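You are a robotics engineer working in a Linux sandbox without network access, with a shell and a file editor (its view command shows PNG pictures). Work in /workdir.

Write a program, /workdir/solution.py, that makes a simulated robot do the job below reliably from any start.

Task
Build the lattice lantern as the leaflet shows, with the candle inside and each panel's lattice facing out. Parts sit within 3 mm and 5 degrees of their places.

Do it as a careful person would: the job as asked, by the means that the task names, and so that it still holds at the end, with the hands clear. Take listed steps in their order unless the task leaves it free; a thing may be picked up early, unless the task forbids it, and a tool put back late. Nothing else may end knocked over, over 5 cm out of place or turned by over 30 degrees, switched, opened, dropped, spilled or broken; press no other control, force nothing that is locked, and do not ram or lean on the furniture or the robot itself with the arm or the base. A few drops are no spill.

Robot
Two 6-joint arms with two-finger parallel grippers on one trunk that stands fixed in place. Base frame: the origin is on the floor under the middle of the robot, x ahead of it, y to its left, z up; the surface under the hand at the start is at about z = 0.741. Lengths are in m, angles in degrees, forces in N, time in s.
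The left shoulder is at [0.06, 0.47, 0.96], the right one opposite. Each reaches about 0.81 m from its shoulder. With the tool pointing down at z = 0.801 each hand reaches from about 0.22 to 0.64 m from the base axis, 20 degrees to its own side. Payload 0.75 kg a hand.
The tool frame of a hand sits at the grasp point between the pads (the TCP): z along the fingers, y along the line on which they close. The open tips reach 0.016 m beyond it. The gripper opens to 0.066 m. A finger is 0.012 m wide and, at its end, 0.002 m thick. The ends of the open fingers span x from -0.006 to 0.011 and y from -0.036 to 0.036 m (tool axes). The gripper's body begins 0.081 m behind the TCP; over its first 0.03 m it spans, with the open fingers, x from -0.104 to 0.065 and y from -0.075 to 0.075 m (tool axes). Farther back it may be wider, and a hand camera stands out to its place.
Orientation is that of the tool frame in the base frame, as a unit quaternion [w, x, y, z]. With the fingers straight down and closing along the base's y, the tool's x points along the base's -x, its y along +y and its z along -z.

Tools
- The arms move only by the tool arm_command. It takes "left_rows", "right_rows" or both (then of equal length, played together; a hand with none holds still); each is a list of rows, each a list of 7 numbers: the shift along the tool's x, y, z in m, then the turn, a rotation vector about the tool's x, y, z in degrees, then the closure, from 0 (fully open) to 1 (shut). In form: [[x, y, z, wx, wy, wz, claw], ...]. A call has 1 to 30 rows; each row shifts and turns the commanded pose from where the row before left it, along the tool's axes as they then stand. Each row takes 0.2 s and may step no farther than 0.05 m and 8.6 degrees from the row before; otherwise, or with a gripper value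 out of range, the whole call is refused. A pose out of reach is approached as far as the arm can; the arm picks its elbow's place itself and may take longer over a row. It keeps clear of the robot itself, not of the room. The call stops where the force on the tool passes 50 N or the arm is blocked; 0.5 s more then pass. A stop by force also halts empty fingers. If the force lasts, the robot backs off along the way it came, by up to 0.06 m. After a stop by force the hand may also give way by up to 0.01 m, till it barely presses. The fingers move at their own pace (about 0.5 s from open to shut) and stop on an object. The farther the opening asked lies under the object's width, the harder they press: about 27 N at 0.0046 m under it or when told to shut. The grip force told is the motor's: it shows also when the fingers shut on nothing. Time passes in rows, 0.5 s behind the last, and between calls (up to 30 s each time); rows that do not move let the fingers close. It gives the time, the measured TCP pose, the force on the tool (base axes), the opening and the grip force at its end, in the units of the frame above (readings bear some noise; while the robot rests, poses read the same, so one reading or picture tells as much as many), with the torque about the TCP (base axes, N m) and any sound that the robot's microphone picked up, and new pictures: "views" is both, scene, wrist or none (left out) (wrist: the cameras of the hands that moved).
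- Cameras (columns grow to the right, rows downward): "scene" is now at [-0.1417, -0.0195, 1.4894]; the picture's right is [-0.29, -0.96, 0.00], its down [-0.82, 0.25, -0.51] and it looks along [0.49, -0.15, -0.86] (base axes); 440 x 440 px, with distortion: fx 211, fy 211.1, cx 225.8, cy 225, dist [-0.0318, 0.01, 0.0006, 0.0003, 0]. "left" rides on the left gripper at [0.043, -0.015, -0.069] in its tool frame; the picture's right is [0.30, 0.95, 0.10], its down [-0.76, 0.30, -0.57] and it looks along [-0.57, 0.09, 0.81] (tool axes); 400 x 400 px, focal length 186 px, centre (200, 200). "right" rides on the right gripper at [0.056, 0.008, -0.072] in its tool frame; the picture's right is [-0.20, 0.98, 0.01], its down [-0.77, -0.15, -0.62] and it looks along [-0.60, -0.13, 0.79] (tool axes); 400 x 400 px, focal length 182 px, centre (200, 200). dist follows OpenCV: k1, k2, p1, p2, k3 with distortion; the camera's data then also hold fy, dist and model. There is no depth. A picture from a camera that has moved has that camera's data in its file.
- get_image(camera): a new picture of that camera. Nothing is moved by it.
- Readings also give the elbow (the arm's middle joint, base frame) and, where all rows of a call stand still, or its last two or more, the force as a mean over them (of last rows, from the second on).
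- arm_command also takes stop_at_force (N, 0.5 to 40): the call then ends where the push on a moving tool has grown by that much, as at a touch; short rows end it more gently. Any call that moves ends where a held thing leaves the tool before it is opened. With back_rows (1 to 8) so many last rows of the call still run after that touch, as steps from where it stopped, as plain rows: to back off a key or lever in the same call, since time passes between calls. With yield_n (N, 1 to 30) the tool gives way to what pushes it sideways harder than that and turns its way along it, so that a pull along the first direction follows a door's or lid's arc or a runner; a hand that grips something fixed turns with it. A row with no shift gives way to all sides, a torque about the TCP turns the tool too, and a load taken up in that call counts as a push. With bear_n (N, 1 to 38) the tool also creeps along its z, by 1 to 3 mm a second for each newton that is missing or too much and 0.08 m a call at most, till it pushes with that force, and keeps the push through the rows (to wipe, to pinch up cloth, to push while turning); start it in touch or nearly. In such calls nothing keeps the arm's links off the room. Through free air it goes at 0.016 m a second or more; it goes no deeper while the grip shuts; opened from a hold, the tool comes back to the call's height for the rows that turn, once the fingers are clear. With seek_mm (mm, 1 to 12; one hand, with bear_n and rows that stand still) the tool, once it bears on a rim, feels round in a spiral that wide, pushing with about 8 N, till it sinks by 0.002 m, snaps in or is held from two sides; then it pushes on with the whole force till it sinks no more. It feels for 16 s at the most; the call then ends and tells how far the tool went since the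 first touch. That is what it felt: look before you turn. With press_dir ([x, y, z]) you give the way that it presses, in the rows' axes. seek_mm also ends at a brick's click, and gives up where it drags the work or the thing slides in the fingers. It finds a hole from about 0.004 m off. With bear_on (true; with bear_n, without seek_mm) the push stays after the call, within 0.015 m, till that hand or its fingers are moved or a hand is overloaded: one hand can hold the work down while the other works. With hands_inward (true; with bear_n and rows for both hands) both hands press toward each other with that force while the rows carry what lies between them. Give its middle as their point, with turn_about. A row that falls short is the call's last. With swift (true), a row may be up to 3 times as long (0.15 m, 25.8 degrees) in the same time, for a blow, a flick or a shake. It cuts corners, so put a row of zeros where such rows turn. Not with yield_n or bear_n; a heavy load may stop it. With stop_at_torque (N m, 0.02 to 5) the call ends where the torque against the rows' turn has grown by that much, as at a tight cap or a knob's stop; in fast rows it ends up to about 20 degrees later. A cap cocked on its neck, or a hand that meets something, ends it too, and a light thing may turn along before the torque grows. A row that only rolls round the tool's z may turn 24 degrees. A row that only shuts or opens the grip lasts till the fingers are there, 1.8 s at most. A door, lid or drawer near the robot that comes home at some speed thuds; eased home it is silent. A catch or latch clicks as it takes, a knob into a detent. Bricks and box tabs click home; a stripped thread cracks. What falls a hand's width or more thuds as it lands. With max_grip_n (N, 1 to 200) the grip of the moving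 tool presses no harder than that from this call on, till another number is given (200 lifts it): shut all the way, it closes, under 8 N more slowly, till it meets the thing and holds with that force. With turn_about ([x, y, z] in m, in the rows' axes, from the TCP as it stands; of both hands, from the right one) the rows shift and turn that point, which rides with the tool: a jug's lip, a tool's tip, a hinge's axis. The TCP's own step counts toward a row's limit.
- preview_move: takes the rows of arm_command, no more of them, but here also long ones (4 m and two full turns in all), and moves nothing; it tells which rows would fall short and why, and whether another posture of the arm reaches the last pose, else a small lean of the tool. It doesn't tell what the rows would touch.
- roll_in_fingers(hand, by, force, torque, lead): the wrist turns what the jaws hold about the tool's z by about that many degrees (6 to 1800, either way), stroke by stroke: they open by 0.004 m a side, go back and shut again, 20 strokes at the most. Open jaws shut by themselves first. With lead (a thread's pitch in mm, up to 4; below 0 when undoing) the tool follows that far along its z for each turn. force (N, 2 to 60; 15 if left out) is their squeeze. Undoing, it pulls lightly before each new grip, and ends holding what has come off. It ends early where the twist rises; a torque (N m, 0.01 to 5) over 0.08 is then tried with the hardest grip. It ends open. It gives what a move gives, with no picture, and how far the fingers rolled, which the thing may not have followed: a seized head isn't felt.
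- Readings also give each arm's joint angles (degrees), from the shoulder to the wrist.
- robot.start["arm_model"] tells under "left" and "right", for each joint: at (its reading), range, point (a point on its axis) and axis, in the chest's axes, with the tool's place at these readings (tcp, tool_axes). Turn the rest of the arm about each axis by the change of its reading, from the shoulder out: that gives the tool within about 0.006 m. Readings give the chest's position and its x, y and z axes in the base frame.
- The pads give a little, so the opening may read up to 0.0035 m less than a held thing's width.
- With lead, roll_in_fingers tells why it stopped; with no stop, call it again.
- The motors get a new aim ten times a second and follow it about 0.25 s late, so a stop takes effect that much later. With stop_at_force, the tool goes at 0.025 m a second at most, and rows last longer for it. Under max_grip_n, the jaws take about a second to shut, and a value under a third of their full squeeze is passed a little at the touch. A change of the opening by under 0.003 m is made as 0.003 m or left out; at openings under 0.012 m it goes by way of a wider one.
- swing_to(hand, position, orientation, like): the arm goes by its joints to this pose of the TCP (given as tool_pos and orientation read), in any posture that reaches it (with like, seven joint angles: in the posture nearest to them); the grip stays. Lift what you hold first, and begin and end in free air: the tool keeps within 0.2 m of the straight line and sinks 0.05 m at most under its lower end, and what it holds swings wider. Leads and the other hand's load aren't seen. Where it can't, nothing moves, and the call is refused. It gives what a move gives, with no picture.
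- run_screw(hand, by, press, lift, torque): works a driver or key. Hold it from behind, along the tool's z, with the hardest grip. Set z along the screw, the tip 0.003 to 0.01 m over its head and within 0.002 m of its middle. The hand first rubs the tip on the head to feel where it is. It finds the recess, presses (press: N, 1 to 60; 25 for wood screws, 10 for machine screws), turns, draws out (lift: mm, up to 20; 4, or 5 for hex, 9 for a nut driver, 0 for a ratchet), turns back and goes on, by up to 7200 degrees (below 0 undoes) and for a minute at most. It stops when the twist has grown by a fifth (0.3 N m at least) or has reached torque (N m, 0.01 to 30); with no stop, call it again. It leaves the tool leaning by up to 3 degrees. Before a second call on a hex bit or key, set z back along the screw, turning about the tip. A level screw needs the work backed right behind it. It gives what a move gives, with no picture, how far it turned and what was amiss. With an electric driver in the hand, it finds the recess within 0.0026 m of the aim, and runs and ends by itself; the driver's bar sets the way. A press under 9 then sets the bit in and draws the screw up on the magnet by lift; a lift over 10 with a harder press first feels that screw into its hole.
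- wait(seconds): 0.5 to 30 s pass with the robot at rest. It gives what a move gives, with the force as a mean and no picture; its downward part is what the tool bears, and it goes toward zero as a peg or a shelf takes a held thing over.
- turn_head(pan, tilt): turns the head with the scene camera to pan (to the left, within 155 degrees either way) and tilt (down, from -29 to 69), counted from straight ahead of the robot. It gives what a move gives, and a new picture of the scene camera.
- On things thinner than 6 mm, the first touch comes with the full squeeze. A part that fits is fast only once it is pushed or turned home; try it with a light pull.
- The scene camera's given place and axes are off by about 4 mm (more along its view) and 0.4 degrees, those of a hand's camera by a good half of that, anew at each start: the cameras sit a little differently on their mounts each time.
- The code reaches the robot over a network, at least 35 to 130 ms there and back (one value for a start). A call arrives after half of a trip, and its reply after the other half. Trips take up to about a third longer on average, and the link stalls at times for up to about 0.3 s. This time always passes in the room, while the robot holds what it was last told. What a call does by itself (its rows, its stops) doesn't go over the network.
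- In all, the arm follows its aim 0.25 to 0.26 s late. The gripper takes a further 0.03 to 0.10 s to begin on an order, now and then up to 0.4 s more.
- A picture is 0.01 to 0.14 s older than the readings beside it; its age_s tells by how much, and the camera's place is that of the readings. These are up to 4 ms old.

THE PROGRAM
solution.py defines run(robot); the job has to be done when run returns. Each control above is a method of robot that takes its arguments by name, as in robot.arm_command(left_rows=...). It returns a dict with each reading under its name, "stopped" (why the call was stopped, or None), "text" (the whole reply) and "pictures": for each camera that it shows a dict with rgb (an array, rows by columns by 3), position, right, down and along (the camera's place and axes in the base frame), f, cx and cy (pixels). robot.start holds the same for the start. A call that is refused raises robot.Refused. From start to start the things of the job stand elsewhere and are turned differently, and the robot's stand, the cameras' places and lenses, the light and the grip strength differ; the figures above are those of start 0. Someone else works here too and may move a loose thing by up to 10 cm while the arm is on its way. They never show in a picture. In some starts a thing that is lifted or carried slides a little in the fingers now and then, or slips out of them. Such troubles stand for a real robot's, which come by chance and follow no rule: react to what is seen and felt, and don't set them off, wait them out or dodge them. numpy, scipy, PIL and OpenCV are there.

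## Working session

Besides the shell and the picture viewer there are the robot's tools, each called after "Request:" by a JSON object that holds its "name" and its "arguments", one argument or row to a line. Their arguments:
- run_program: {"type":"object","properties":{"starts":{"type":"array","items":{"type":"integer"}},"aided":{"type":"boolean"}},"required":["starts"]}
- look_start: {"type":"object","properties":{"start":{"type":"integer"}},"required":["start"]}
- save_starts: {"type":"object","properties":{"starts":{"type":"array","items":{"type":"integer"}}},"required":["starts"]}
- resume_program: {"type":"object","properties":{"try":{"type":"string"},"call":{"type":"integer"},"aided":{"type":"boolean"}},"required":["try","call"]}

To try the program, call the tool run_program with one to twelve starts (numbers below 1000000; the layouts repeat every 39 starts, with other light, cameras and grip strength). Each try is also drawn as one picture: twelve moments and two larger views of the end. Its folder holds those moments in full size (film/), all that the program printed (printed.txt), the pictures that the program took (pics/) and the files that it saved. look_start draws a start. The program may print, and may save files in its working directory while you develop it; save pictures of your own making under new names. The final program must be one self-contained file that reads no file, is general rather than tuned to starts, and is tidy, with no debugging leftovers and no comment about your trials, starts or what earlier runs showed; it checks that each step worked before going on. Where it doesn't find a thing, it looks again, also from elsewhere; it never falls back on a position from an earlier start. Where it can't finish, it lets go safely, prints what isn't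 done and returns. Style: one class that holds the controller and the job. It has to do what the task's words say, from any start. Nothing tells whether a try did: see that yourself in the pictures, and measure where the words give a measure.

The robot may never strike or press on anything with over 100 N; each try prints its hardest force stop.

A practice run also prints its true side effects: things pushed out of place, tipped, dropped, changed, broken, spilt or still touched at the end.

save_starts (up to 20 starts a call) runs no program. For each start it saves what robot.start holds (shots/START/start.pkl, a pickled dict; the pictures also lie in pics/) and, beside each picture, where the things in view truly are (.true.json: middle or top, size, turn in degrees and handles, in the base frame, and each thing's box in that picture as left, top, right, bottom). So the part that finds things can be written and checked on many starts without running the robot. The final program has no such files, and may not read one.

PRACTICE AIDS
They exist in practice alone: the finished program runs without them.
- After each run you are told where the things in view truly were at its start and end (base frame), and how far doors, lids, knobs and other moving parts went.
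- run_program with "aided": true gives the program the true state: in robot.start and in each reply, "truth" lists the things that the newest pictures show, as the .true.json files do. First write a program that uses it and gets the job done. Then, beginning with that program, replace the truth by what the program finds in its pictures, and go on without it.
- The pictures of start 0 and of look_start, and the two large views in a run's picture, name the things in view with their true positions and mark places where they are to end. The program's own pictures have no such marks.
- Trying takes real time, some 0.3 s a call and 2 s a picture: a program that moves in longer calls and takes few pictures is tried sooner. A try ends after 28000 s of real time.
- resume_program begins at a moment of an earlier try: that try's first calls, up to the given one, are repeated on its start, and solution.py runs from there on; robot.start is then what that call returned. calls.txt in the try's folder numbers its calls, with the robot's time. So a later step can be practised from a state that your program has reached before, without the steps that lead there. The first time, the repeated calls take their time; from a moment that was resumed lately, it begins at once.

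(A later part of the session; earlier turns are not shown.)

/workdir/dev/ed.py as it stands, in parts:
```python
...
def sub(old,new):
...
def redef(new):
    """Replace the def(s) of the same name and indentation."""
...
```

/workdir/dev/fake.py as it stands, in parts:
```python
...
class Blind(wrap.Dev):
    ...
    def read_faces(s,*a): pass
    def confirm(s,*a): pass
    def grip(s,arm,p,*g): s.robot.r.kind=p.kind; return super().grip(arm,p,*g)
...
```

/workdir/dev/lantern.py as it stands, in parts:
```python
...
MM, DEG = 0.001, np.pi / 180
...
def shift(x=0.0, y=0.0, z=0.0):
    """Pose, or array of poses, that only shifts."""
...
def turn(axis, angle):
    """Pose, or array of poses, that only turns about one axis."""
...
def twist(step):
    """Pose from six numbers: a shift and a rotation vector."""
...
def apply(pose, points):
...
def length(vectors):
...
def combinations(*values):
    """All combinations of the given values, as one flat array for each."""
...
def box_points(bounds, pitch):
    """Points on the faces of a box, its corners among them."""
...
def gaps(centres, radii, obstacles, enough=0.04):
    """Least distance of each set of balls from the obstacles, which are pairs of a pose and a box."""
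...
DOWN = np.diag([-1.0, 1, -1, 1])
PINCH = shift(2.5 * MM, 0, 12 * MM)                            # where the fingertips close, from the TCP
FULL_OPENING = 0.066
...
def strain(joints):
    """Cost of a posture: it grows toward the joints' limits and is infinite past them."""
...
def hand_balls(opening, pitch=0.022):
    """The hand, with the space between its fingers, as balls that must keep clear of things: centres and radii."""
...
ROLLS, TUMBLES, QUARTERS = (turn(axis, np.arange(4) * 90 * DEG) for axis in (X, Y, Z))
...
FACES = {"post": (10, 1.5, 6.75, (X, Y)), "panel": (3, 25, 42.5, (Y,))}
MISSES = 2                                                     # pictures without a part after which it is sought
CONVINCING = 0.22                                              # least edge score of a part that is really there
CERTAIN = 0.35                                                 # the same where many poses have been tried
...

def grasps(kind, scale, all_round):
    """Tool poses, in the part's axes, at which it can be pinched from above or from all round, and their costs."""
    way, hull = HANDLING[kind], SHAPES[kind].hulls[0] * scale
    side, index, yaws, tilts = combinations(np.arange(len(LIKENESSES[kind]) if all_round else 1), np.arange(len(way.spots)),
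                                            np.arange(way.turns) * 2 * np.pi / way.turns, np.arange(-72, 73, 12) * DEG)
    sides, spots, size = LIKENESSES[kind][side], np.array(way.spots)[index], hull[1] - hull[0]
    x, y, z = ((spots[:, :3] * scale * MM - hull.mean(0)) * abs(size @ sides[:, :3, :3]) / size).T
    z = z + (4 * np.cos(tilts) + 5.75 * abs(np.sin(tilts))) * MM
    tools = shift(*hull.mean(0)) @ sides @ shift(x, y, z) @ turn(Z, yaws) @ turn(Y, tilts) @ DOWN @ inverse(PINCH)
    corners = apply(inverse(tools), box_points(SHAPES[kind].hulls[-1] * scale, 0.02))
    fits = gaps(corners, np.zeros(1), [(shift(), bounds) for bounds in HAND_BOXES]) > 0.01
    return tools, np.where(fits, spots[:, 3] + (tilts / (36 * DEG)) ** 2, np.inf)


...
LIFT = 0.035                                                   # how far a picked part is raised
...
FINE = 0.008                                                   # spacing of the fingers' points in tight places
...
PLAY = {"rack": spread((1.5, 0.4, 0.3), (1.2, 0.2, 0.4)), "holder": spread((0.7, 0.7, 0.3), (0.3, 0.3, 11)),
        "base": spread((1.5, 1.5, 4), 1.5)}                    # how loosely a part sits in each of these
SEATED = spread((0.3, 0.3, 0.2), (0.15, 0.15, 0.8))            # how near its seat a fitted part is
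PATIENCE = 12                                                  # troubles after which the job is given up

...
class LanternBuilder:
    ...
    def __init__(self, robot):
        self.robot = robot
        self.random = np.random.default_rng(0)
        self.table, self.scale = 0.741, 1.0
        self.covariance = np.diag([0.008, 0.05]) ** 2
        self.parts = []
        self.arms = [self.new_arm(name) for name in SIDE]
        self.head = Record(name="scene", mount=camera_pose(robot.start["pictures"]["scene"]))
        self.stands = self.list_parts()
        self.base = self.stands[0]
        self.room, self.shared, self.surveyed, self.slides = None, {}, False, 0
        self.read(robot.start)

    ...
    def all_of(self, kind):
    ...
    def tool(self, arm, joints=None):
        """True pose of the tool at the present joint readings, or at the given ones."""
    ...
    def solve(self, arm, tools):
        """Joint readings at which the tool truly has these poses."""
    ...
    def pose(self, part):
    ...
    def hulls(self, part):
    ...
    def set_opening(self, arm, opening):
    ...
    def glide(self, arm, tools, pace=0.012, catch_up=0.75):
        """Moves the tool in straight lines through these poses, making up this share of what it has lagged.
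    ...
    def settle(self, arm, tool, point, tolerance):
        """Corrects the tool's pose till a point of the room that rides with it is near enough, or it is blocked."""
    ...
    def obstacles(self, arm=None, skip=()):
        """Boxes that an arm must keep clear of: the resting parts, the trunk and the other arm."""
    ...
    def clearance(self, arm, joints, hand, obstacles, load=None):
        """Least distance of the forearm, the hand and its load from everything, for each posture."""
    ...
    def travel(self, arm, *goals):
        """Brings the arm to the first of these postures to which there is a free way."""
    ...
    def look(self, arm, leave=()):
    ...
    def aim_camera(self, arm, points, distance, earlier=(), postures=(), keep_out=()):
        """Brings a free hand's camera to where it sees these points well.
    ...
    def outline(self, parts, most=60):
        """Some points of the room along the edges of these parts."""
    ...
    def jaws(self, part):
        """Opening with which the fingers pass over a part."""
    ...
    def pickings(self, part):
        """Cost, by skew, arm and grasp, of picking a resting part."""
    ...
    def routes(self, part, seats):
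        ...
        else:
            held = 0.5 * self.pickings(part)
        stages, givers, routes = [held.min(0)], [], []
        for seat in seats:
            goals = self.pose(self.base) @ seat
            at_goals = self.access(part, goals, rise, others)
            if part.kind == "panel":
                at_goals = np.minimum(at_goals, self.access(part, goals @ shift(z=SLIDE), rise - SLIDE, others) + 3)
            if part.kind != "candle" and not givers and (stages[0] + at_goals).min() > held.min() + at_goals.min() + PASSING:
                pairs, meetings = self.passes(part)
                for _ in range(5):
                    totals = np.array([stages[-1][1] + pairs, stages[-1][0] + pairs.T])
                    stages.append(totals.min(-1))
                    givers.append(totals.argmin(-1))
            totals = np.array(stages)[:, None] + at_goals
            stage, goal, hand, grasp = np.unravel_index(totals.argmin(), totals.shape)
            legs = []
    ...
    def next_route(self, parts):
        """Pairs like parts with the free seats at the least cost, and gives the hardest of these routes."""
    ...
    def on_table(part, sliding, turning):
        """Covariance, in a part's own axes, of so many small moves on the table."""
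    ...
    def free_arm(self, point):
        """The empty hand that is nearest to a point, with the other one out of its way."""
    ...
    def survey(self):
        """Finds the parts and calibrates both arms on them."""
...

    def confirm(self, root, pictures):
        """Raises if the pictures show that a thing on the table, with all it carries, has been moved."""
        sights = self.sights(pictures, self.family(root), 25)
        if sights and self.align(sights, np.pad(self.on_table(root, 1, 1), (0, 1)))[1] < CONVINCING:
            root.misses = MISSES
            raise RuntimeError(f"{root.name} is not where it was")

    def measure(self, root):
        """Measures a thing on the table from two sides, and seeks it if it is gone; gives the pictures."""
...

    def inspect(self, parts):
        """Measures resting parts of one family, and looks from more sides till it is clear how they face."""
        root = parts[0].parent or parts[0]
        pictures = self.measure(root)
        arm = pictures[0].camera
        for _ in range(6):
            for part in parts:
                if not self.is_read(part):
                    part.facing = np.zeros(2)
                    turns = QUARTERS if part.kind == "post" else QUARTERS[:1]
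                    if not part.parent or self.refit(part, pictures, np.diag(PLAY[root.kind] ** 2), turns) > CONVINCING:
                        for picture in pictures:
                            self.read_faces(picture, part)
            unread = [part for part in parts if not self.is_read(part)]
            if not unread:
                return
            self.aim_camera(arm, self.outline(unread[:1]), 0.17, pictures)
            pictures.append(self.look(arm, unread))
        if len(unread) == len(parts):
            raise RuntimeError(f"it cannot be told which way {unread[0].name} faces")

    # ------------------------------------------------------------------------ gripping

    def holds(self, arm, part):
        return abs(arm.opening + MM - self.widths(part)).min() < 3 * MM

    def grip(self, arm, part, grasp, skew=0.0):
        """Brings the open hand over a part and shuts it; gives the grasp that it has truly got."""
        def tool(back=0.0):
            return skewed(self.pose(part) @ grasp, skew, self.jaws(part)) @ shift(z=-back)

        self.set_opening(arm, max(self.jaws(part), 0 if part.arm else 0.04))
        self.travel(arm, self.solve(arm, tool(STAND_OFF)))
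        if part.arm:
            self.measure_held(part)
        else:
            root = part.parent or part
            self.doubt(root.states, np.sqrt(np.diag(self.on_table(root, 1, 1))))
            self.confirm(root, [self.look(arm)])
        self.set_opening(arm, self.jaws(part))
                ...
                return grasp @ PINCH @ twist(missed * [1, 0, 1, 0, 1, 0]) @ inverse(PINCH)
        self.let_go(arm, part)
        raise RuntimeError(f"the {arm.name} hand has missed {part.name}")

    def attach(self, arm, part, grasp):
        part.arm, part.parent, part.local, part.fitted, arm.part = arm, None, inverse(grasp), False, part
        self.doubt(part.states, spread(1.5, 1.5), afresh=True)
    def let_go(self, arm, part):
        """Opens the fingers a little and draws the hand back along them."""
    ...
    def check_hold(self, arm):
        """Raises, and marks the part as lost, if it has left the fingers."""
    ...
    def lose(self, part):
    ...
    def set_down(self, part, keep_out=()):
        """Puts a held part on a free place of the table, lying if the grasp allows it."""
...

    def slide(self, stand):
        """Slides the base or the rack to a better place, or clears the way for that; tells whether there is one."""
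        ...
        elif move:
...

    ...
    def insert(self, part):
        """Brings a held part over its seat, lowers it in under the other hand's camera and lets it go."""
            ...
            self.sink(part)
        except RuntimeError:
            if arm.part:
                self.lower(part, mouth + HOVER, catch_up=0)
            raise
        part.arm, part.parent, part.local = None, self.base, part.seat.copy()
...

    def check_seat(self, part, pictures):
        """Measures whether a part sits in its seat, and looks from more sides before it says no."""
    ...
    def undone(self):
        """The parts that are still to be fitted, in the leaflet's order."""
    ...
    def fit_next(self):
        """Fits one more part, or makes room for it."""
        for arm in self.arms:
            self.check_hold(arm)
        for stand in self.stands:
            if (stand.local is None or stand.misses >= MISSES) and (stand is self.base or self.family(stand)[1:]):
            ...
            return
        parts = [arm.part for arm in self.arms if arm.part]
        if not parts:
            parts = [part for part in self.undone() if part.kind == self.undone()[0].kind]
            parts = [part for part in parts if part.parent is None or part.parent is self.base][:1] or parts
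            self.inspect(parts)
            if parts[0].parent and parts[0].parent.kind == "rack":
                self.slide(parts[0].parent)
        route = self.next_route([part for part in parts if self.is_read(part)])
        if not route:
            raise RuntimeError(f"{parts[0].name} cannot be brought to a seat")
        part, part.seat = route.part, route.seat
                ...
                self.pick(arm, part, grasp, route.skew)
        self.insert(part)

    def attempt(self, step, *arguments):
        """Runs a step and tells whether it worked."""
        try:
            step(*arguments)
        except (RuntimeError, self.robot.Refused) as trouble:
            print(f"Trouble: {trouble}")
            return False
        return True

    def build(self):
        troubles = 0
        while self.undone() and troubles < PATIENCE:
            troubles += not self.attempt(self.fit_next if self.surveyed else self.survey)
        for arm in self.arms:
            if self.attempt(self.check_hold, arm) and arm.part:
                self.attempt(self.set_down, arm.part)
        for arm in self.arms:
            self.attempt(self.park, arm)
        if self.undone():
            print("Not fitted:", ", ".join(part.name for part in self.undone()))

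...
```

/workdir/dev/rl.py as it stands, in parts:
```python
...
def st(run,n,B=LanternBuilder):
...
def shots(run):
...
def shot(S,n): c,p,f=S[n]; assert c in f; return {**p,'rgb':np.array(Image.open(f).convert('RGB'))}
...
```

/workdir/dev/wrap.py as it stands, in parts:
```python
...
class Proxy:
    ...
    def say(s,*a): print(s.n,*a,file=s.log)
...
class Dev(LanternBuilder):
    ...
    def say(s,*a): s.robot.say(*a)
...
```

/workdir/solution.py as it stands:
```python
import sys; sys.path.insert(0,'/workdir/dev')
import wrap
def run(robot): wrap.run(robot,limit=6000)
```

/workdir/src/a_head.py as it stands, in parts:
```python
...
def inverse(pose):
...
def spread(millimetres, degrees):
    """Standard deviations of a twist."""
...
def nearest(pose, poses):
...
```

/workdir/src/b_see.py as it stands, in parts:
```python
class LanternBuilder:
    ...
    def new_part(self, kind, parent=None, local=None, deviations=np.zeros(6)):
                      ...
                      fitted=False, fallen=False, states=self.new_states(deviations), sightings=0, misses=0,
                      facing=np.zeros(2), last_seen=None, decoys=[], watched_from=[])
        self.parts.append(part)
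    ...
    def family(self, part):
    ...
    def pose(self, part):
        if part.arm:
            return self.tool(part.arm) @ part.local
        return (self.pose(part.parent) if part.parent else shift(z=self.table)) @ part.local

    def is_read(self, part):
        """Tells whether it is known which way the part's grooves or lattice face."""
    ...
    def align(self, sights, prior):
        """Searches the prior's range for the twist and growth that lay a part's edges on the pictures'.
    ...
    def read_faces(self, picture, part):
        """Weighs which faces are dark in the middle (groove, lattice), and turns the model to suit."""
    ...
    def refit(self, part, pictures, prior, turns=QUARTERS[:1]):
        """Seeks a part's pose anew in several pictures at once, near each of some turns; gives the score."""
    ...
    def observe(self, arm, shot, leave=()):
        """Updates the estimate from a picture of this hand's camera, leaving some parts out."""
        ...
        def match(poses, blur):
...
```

```bash
cd /workdir/runs; for k in post panel rail handle candle; do echo $k; for d in 014_* 016_* 018_*; do grep "refit $k" $d/log.txt | awk '{print $5}' | sort -n | awk '{a[NR]=$1} END{if(NR)printf "%s/%s ",a[1],a[int(NR/2)+1]}'; done; echo; done
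```

```text
post
0.41/0.46 0.37/0.42 0.30/0.41 0.40/0.43 0.37/0.42 0.38/0.45 0.38/0.44 0.35/0.44 0.35/0.42 0.39/0.46 0.38/0.43 0.30/0.41 0.25/0.30 0.36/0.41 0.37/0.45 0.35/0.42 0.43/0.46 0.37/0.45 0.38/0.45 0.40/0.45 0.37/0.45 0.36/0.43 0.36/0.46 
panel
0.41/0.51 0.44/0.50 0.43/0.50 0.42/0.51 0.45/0.51 0.40/0.50 0.44/0.52 0.45/0.50 0.42/0.49 0.43/0.51 0.43/0.50 0.42/0.51 0.44/0.51 0.40/0.51 0.42/0.50 0.48/0.52 0.43/0.54 0.45/0.51 0.45/0.51 0.44/0.48 0.37/0.48 
rail
0.46/0.51 0.46/0.51 0.50/0.52 0.45/0.52 0.49/0.52 0.43/0.51 0.45/0.49 0.50/0.52 0.43/0.50 0.47/0.49 0.50/0.53 0.47/0.50 0.27/0.50 0.44/0.47 0.44/0.50 0.42/0.52 0.48/0.53 0.46/0.54 0.45/0.52 0.45/0.53 
handle
0.45/0.48 0.43/0.47 0.47/0.50 0.45/0.47 0.41/0.46 0.50/0.55 0.41/0.47 0.46/0.51 0.32/0.39 0.39/0.44 0.46/0.50 0.38/0.40 0.44/0.46 0.39/0.52 0.45/0.49 0.46/0.52 0.46/0.50 0.41/0.43 0.41/0.44 0.45/0.48 
candle
0.61/0.69 0.56/0.62 0.47/0.51 0.55/0.62 0.61/0.65 0.47/0.54 0.46/0.50 0.54/0.59 0.56/0.63 0.55/0.58 0.52/0.56 0.52/0.57 0.57/0.59 0.44/0.51 0.51/0.60 0.51/0.53 0.54/0.56 0.49/0.56 0.52/0.64 0.48/0.63 0.51/0.58 0.49/0.53 0.44/0.54 0.48/0.58 
```

```bash
cd /workdir/dev; cat > e13.py <<'E'
from ed import *
redef('''
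    def confirm(self, root, pictures):
        """Raises if the pictures show that a thing on the table, with all it carries, has been moved."""
        if self.agreement(self.family(root), pictures, self.on_table(root, 1, 1)) < CONVINCING:
            root.misses = MISSES
            raise RuntimeError(f"{root.name} is not where it was")
''')
sub('''    def confirm(self''','''    def agreement(self, members, pictures, prior=np.diag(spread(1, 1) ** 2)):
        """How well the pictures agree with the poses of some parts; what doesn't show cannot disagree."""
        sights = self.sights(pictures, members, 25)
        return self.align(sights, np.pad(prior, (0, 1)))[1] if sights else 1

    def confirm(self''')
redef('''
    def inspect(self, parts):
        """Measures resting parts of one family, from more sides till it is clear how they stand; gives the clear ones."""
        pictures = self.measure(parts[0].parent or parts[0])
        arm = pictures[0].camera
        unclear = [part for part in parts if not self.is_read(part) or self.agreement([part], pictures) < CERTAIN]
        while (unclear := [part for part in unclear if not self.make_out(part, pictures)]) and len(pictures) < 7:
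            self.aim_camera(arm, self.outline(unclear[:1]), 0.17, pictures)
            pictures.append(self.look(arm, unclear))
        if len(unclear) == len(parts):
            raise RuntimeError(f"it cannot be told which way {unclear[0].name} faces")
        return [part for part in parts if part not in unclear]

    def make_out(self, part, pictures):
        """Measures how a part sits in its stand and reads its faces; tells whether that is clear now."""
        part.facing, turns = np.zeros(2), QUARTERS[:None if part.kind == "post" else 1]
        if part.parent and self.refit(part, pictures, np.diag(PLAY[part.parent.kind] ** 2), turns) <= CONVINCING:
            if len(self.sights(pictures, [part], 25)) > 3:
                self.lose(part)
                raise RuntimeError(f"{part.name} has left its place")
            return False
        for picture in pictures if part.kind in FACES else ():
            self.read_faces(picture, part)
        return self.is_read(part)
''')
sub("            self.inspect(parts)\n","            parts = self.inspect(parts)\n")
sub("self.next_route([part for part in parts if self.is_read(part)])","self.next_route(parts)")
sub("decoys=[], watched_from=[])","decoys=[], watched_from=[], fumbles=[])")
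sub('''        self.let_go(arm, part)
        raise RuntimeError(f"the {arm.name} hand has missed''','''        self.let_go(arm, part)
        part.fumbles.append(grasp)
        if len(part.fumbles) > 1 and not part.arm and part not in self.stands:
            self.lose(part)
        raise RuntimeError(f"the {arm.name} hand has missed''')
sub('''        if part.arm:
            tools[nearest(inverse(part.local), tools)] = inverse(part.local)
''','''        for fumble in part.fumbles:
            costs[nearest(fumble, tools)] += 2
        if part.arm:
            tools[nearest(inverse(part.local), tools)] = inverse(part.local)
''')
sub('''            if part.kind != "candle" and not givers''','''            at_goals += 20 * (abs(tools[:, Z, Y]) > 0.7)
            if part.kind != "candle" and not givers''')
E
python e13.py; cat > q9.py <<'E'
from dd import *
import re
R={}
for d in sorted(glob.glob('/workdir/runs/018_*')):
    run=d.split('/')[-1]; S=shots(run); ns=sorted(S)
    for l in open(d+'/log.txt'):
        m=re.match(r'(\d+)  placed (handle|rail)',l)
        if not m: continue
        n=int(m[1]); a=ns[ns.index(n)-1]
        b0=st(run,a); p0=b0.observe(b0.arms[S[a][0]=='right'],shot(S,a)); b=st(run,n); p1=b.observe(b.arms[S[n][0]=='right'],shot(S,n))
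        for p in b.family(b.base)[1:]:
            sc=b.agreement([p],[p0,p1]); R.setdefault(p.kind,[]).append(sc)
            if sc<.25: print(run,n,p.name,'%.2f'%sc)
np.set_printoptions(precision=2)
for k,v in R.items(): print(k,len(v),np.percentile(v,[0,5,15,25,50,90]))
E
python q9.py
```

```text
panel 84 [0.46 0.5  0.56 0.57 0.61 1.  ]
post 84 [0.3  0.38 0.43 0.44 0.48 0.59]
candle 21 [0.59 0.59 0.65 0.68 0.7  1.  ]
rail 35 [0.42 0.44 0.45 0.48 0.51 0.54]
handle 7 [0.44 0.45 0.45 0.46 0.47 0.52]
```

```bash
cd /workdir/dev; cat > e14.py <<'E'
from ed import *
sub('''def grasps(kind, scale, all_round):''','''def fingertips_at(places, yaws, tilts):
    """Tool poses, turned and tilted from straight down, whose fingertips reach down to these places."""
    rise = (4 * np.cos(tilts) + 5.75 * abs(np.sin(tilts))) * MM
    return shift(*places.T) @ shift(z=rise) @ turn(Z, yaws) @ turn(Y, tilts) @ DOWN @ inverse(PINCH)


def grasps(kind, scale, all_round):''')
sub('''    x, y, z = ((spots[:, :3] * scale * MM - hull.mean(0)) * abs(size @ sides[:, :3, :3]) / size).T
    z = z + (4 * np.cos(tilts) + 5.75 * abs(np.sin(tilts))) * MM
    tools = shift(*hull.mean(0)) @ sides @ shift(x, y, z) @ turn(Z, yaws) @ turn(Y, tilts) @ DOWN @ inverse(PINCH)
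''','''    places = (spots[:, :3] * scale * MM - hull.mean(0)) * abs(size @ sides[:, :3, :3]) / size
    tools = shift(*hull.mean(0)) @ sides @ fingertips_at(places, yaws, tilts)
''')
sub('''    def slide(self, stand):''','''    def nudge(self, panel):
        """Drags a panel that lies too flat to be pinched, with the shut fingers on its face, till an edge stands out."""
        start, middle, others, moves = panel.local, self.middle(panel), self.obstacles(skip=[panel]), []
        for step in np.vstack([TUMBLES[:, :3, X] * distance for distance in (0.025, 0.04)]):
            panel.local = start @ shift(*step)
            sheet = apply(self.pose(panel), box_points(self.hulls(panel)[0] * [1, 0, 1], 3 * MM))
            if gaps(sheet, np.zeros(1), others) > -1.5 * MM:
                moves.append((self.pickings(panel).min() + 50 * length(step), self.middle(panel) - middle))
        panel.local = start
        cost, move = min(moves, key=lambda item: item[0], default=(np.inf, np.zeros(3)))
        yaws, tilts = combinations(np.arange(0, 360, 15) * DEG, np.arange(-48, 49, 12) * DEG)
        strokes = np.array([fingertips_at(middle + share * move + [0, 0, rise], yaws, tilts)
                            for share, rise in ((0, LIFT), (0, FINE), (0, 0), (1, 0), (1, LIFT))])
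        arm = self.free_arm(middle)
        joints = self.solve(arm, strokes)
        gap = np.min([self.clearance(arm, stage, hand_balls(0, FINE), others) for stage in joints], 0)
        costs = np.where(gap > 0, cost + strain(joints).max(0) + abs(tilts), np.inf)
        if np.isinf(costs.min()):
            raise RuntimeError(f"{panel.name} lies where it cannot be taken")
        self.set_opening(arm, 0)
        self.travel(arm, joints[0, costs.argmin()])
        self.settle(arm, strokes[1, costs.argmin()], middle, MM)
        self.glide(arm, strokes[2:, costs.argmin()], 4 * MM, catch_up=0)
        self.lose(panel)

    def slide(self, stand):''')
sub('''        if not route:
            raise''','''        if not route and parts[0].kind == "panel" and not (parts[0].parent or parts[0].arm):
            self.nudge(parts[0])
            raise RuntimeError(f"{parts[0].name} had no free edge")
        if not route:
            raise''')
sub('''        parts = [arm.part for arm in self.arms if arm.part]
''','''        parts = [arm.part for arm in self.arms if arm.part]
        if parts and parts[0].kind != self.undone()[0].kind:
            self.set_down(parts.pop())
''')
sub('''        except RuntimeError:
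            if arm.part:
''','''        except RuntimeError:
            self.reviewed = False
            if arm.part:
''')
sub('''        self.insert(part)
''','''        self.insert(part)
        self.reviewed = bool(self.undone())

    def review(self):
        """Checks that all that has been fitted still sits in its seat."""
        pictures = self.measure(self.base)
        for part in self.family(self.base)[1:]:
            if part.fitted and self.agreement([part], pictures) < CONVINCING:
                self.check_seat(part, pictures)
        self.reviewed = True

    def next_step(self):
        for arm in self.arms:
            self.check_hold(arm)
        if not self.surveyed:
            self.survey()
        elif not self.reviewed:
            self.review()
        else:
            self.fit_next()
''')
sub('''        """Fits one more part, or makes room for it."""
        for arm in self.arms:
            self.check_hold(arm)
''','''        """Fits one more part, or makes room for it."""
''')
sub('''        while self.undone() and troubles < PATIENCE:
            troubles += not self.attempt(self.fit_next if self.surveyed else self.survey)
''','''        while (self.undone() or not self.reviewed) and troubles < PATIENCE:
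            troubles += not self.attempt(self.next_step)
''')
sub("        self.room, self.shared, self.surveyed, self.slides = None, {}, False, 0\n","        self.room, self.shared, self.slides = None, {}, 0\n        self.surveyed, self.reviewed = False, True\n")
sub("PATIENCE = 12 ","PATIENCE = 16 ")
E
python e14.py
cat > sol_inj.py <<'E'
import sys; sys.path.insert(0,'/workdir/dev')
import wrap,lantern
from wrap import *
class B(wrap.Dev):
    PLAN=None
    def pick(s,arm,p,g,skew):
        first=not p.fallen
        super().pick(arm,p,g,skew)
        if 'plan' not in s.__dict__:
            s.rng=np.random.default_rng(int(s.robot.start['left_tool_pos'][0]*1e4)); s.plan=s.PLAN or {'post':s.rng.integers(4),'panel':s.rng.integers(4),'rail':s.rng.integers(2),'handle':0}
        if first and s.plan.get(p.kind)==sum(q.fitted for q in s.all_of(p.kind)) and s.undone()[0].kind==p.kind:
            del s.plan[p.kind]
            d=np.r_[s.rng.normal(0,.008,2),s.rng.uniform(.01,.05)]
            s.glide(arm,shift(*d)@s.tool(arm)@twist(np.r_[0,0,0,s.rng.normal(0,(4 if p.kind in FACES else 12)*DEG,3)]))
            arm.closure=1-s.jaws(p)/FULL_OPENING; s.say('INJECT',p.name,d*1000)
            s.attempt(s.glide,arm,shift(*s.rng.normal(0,.015,2),.05)@s.tool(arm)); s.set_opening(arm,0)
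            s.check_hold(arm)
def run(robot): wrap.run(robot,B,limit=6000)
E
cp sol_inj.py ../solution.py; sed -i 's/    def confirm(s,\*a): pass/    def confirm(s,*a): pass\n    def agreement(s,*a): return 1/' fake.py; timeout 280 python fake.py 7 | tail; python -m pyflakes lantern.py
```

```text
300 24.700281848
python3.13: No module named pyflakes
```

```bash
cd /workdir; ls; ls runs | tail -20; cat solution.py | head -80; wc -l src/*.py
```

```text
dev
pics
runs
shots
solution.py
src
src_v1
src_v2
src_v3
start0
v
016_start18
016_start19
016_start21
016_start5
017_start22
017_start23
018_start18
018_start19
018_start25
018_start26
018_start28
018_start30
018_start36
018_start5
019_start5
020_start5
021_start12
021_start2
021_start22
021_start7
import sys; sys.path.insert(0,'/workdir/dev')
import wrap,lantern
from wrap import *
class B(wrap.Dev):
    PLAN=None
    def pick(s,arm,p,g,skew):
        first=not p.fallen
        super().pick(arm,p,g,skew)
        if 'plan' not in s.__dict__:
            s.rng=np.random.default_rng(int(s.robot.start['left_tool_pos'][0]*1e4)); s.plan=s.PLAN or {'post':s.rng.integers(4),'panel':s.rng.integers(4),'rail':s.rng.integers(2),'handle':0}
        if first and s.plan.get(p.kind)==sum(q.fitted for q in s.all_of(p.kind)) and s.undone()[0].kind==p.kind:
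            del s.plan[p.kind]
            d=np.r_[s.rng.normal(0,.008,2),s.rng.uniform(.01,.05)]
            s.glide(arm,shift(*d)@s.tool(arm)@twist(np.r_[0,0,0,s.rng.normal(0,(4 if p.kind in FACES else 12)*DEG,3)]))
            arm.closure=1-s.jaws(p)/FULL_OPENING; s.say('INJECT',p.name,d*1000)
            s.attempt(s.glide,arm,shift(*s.rng.normal(0,.015,2),.05)@s.tool(arm)); s.set_opening(arm,0)
            s.check_hold(arm)
def run(robot): wrap.run(robot,B,limit=6000)
   472 src/a_head.py
   486 src/b_see.py
   398 src/c_move.py
   532 src/d_job.py
  1888 total
```

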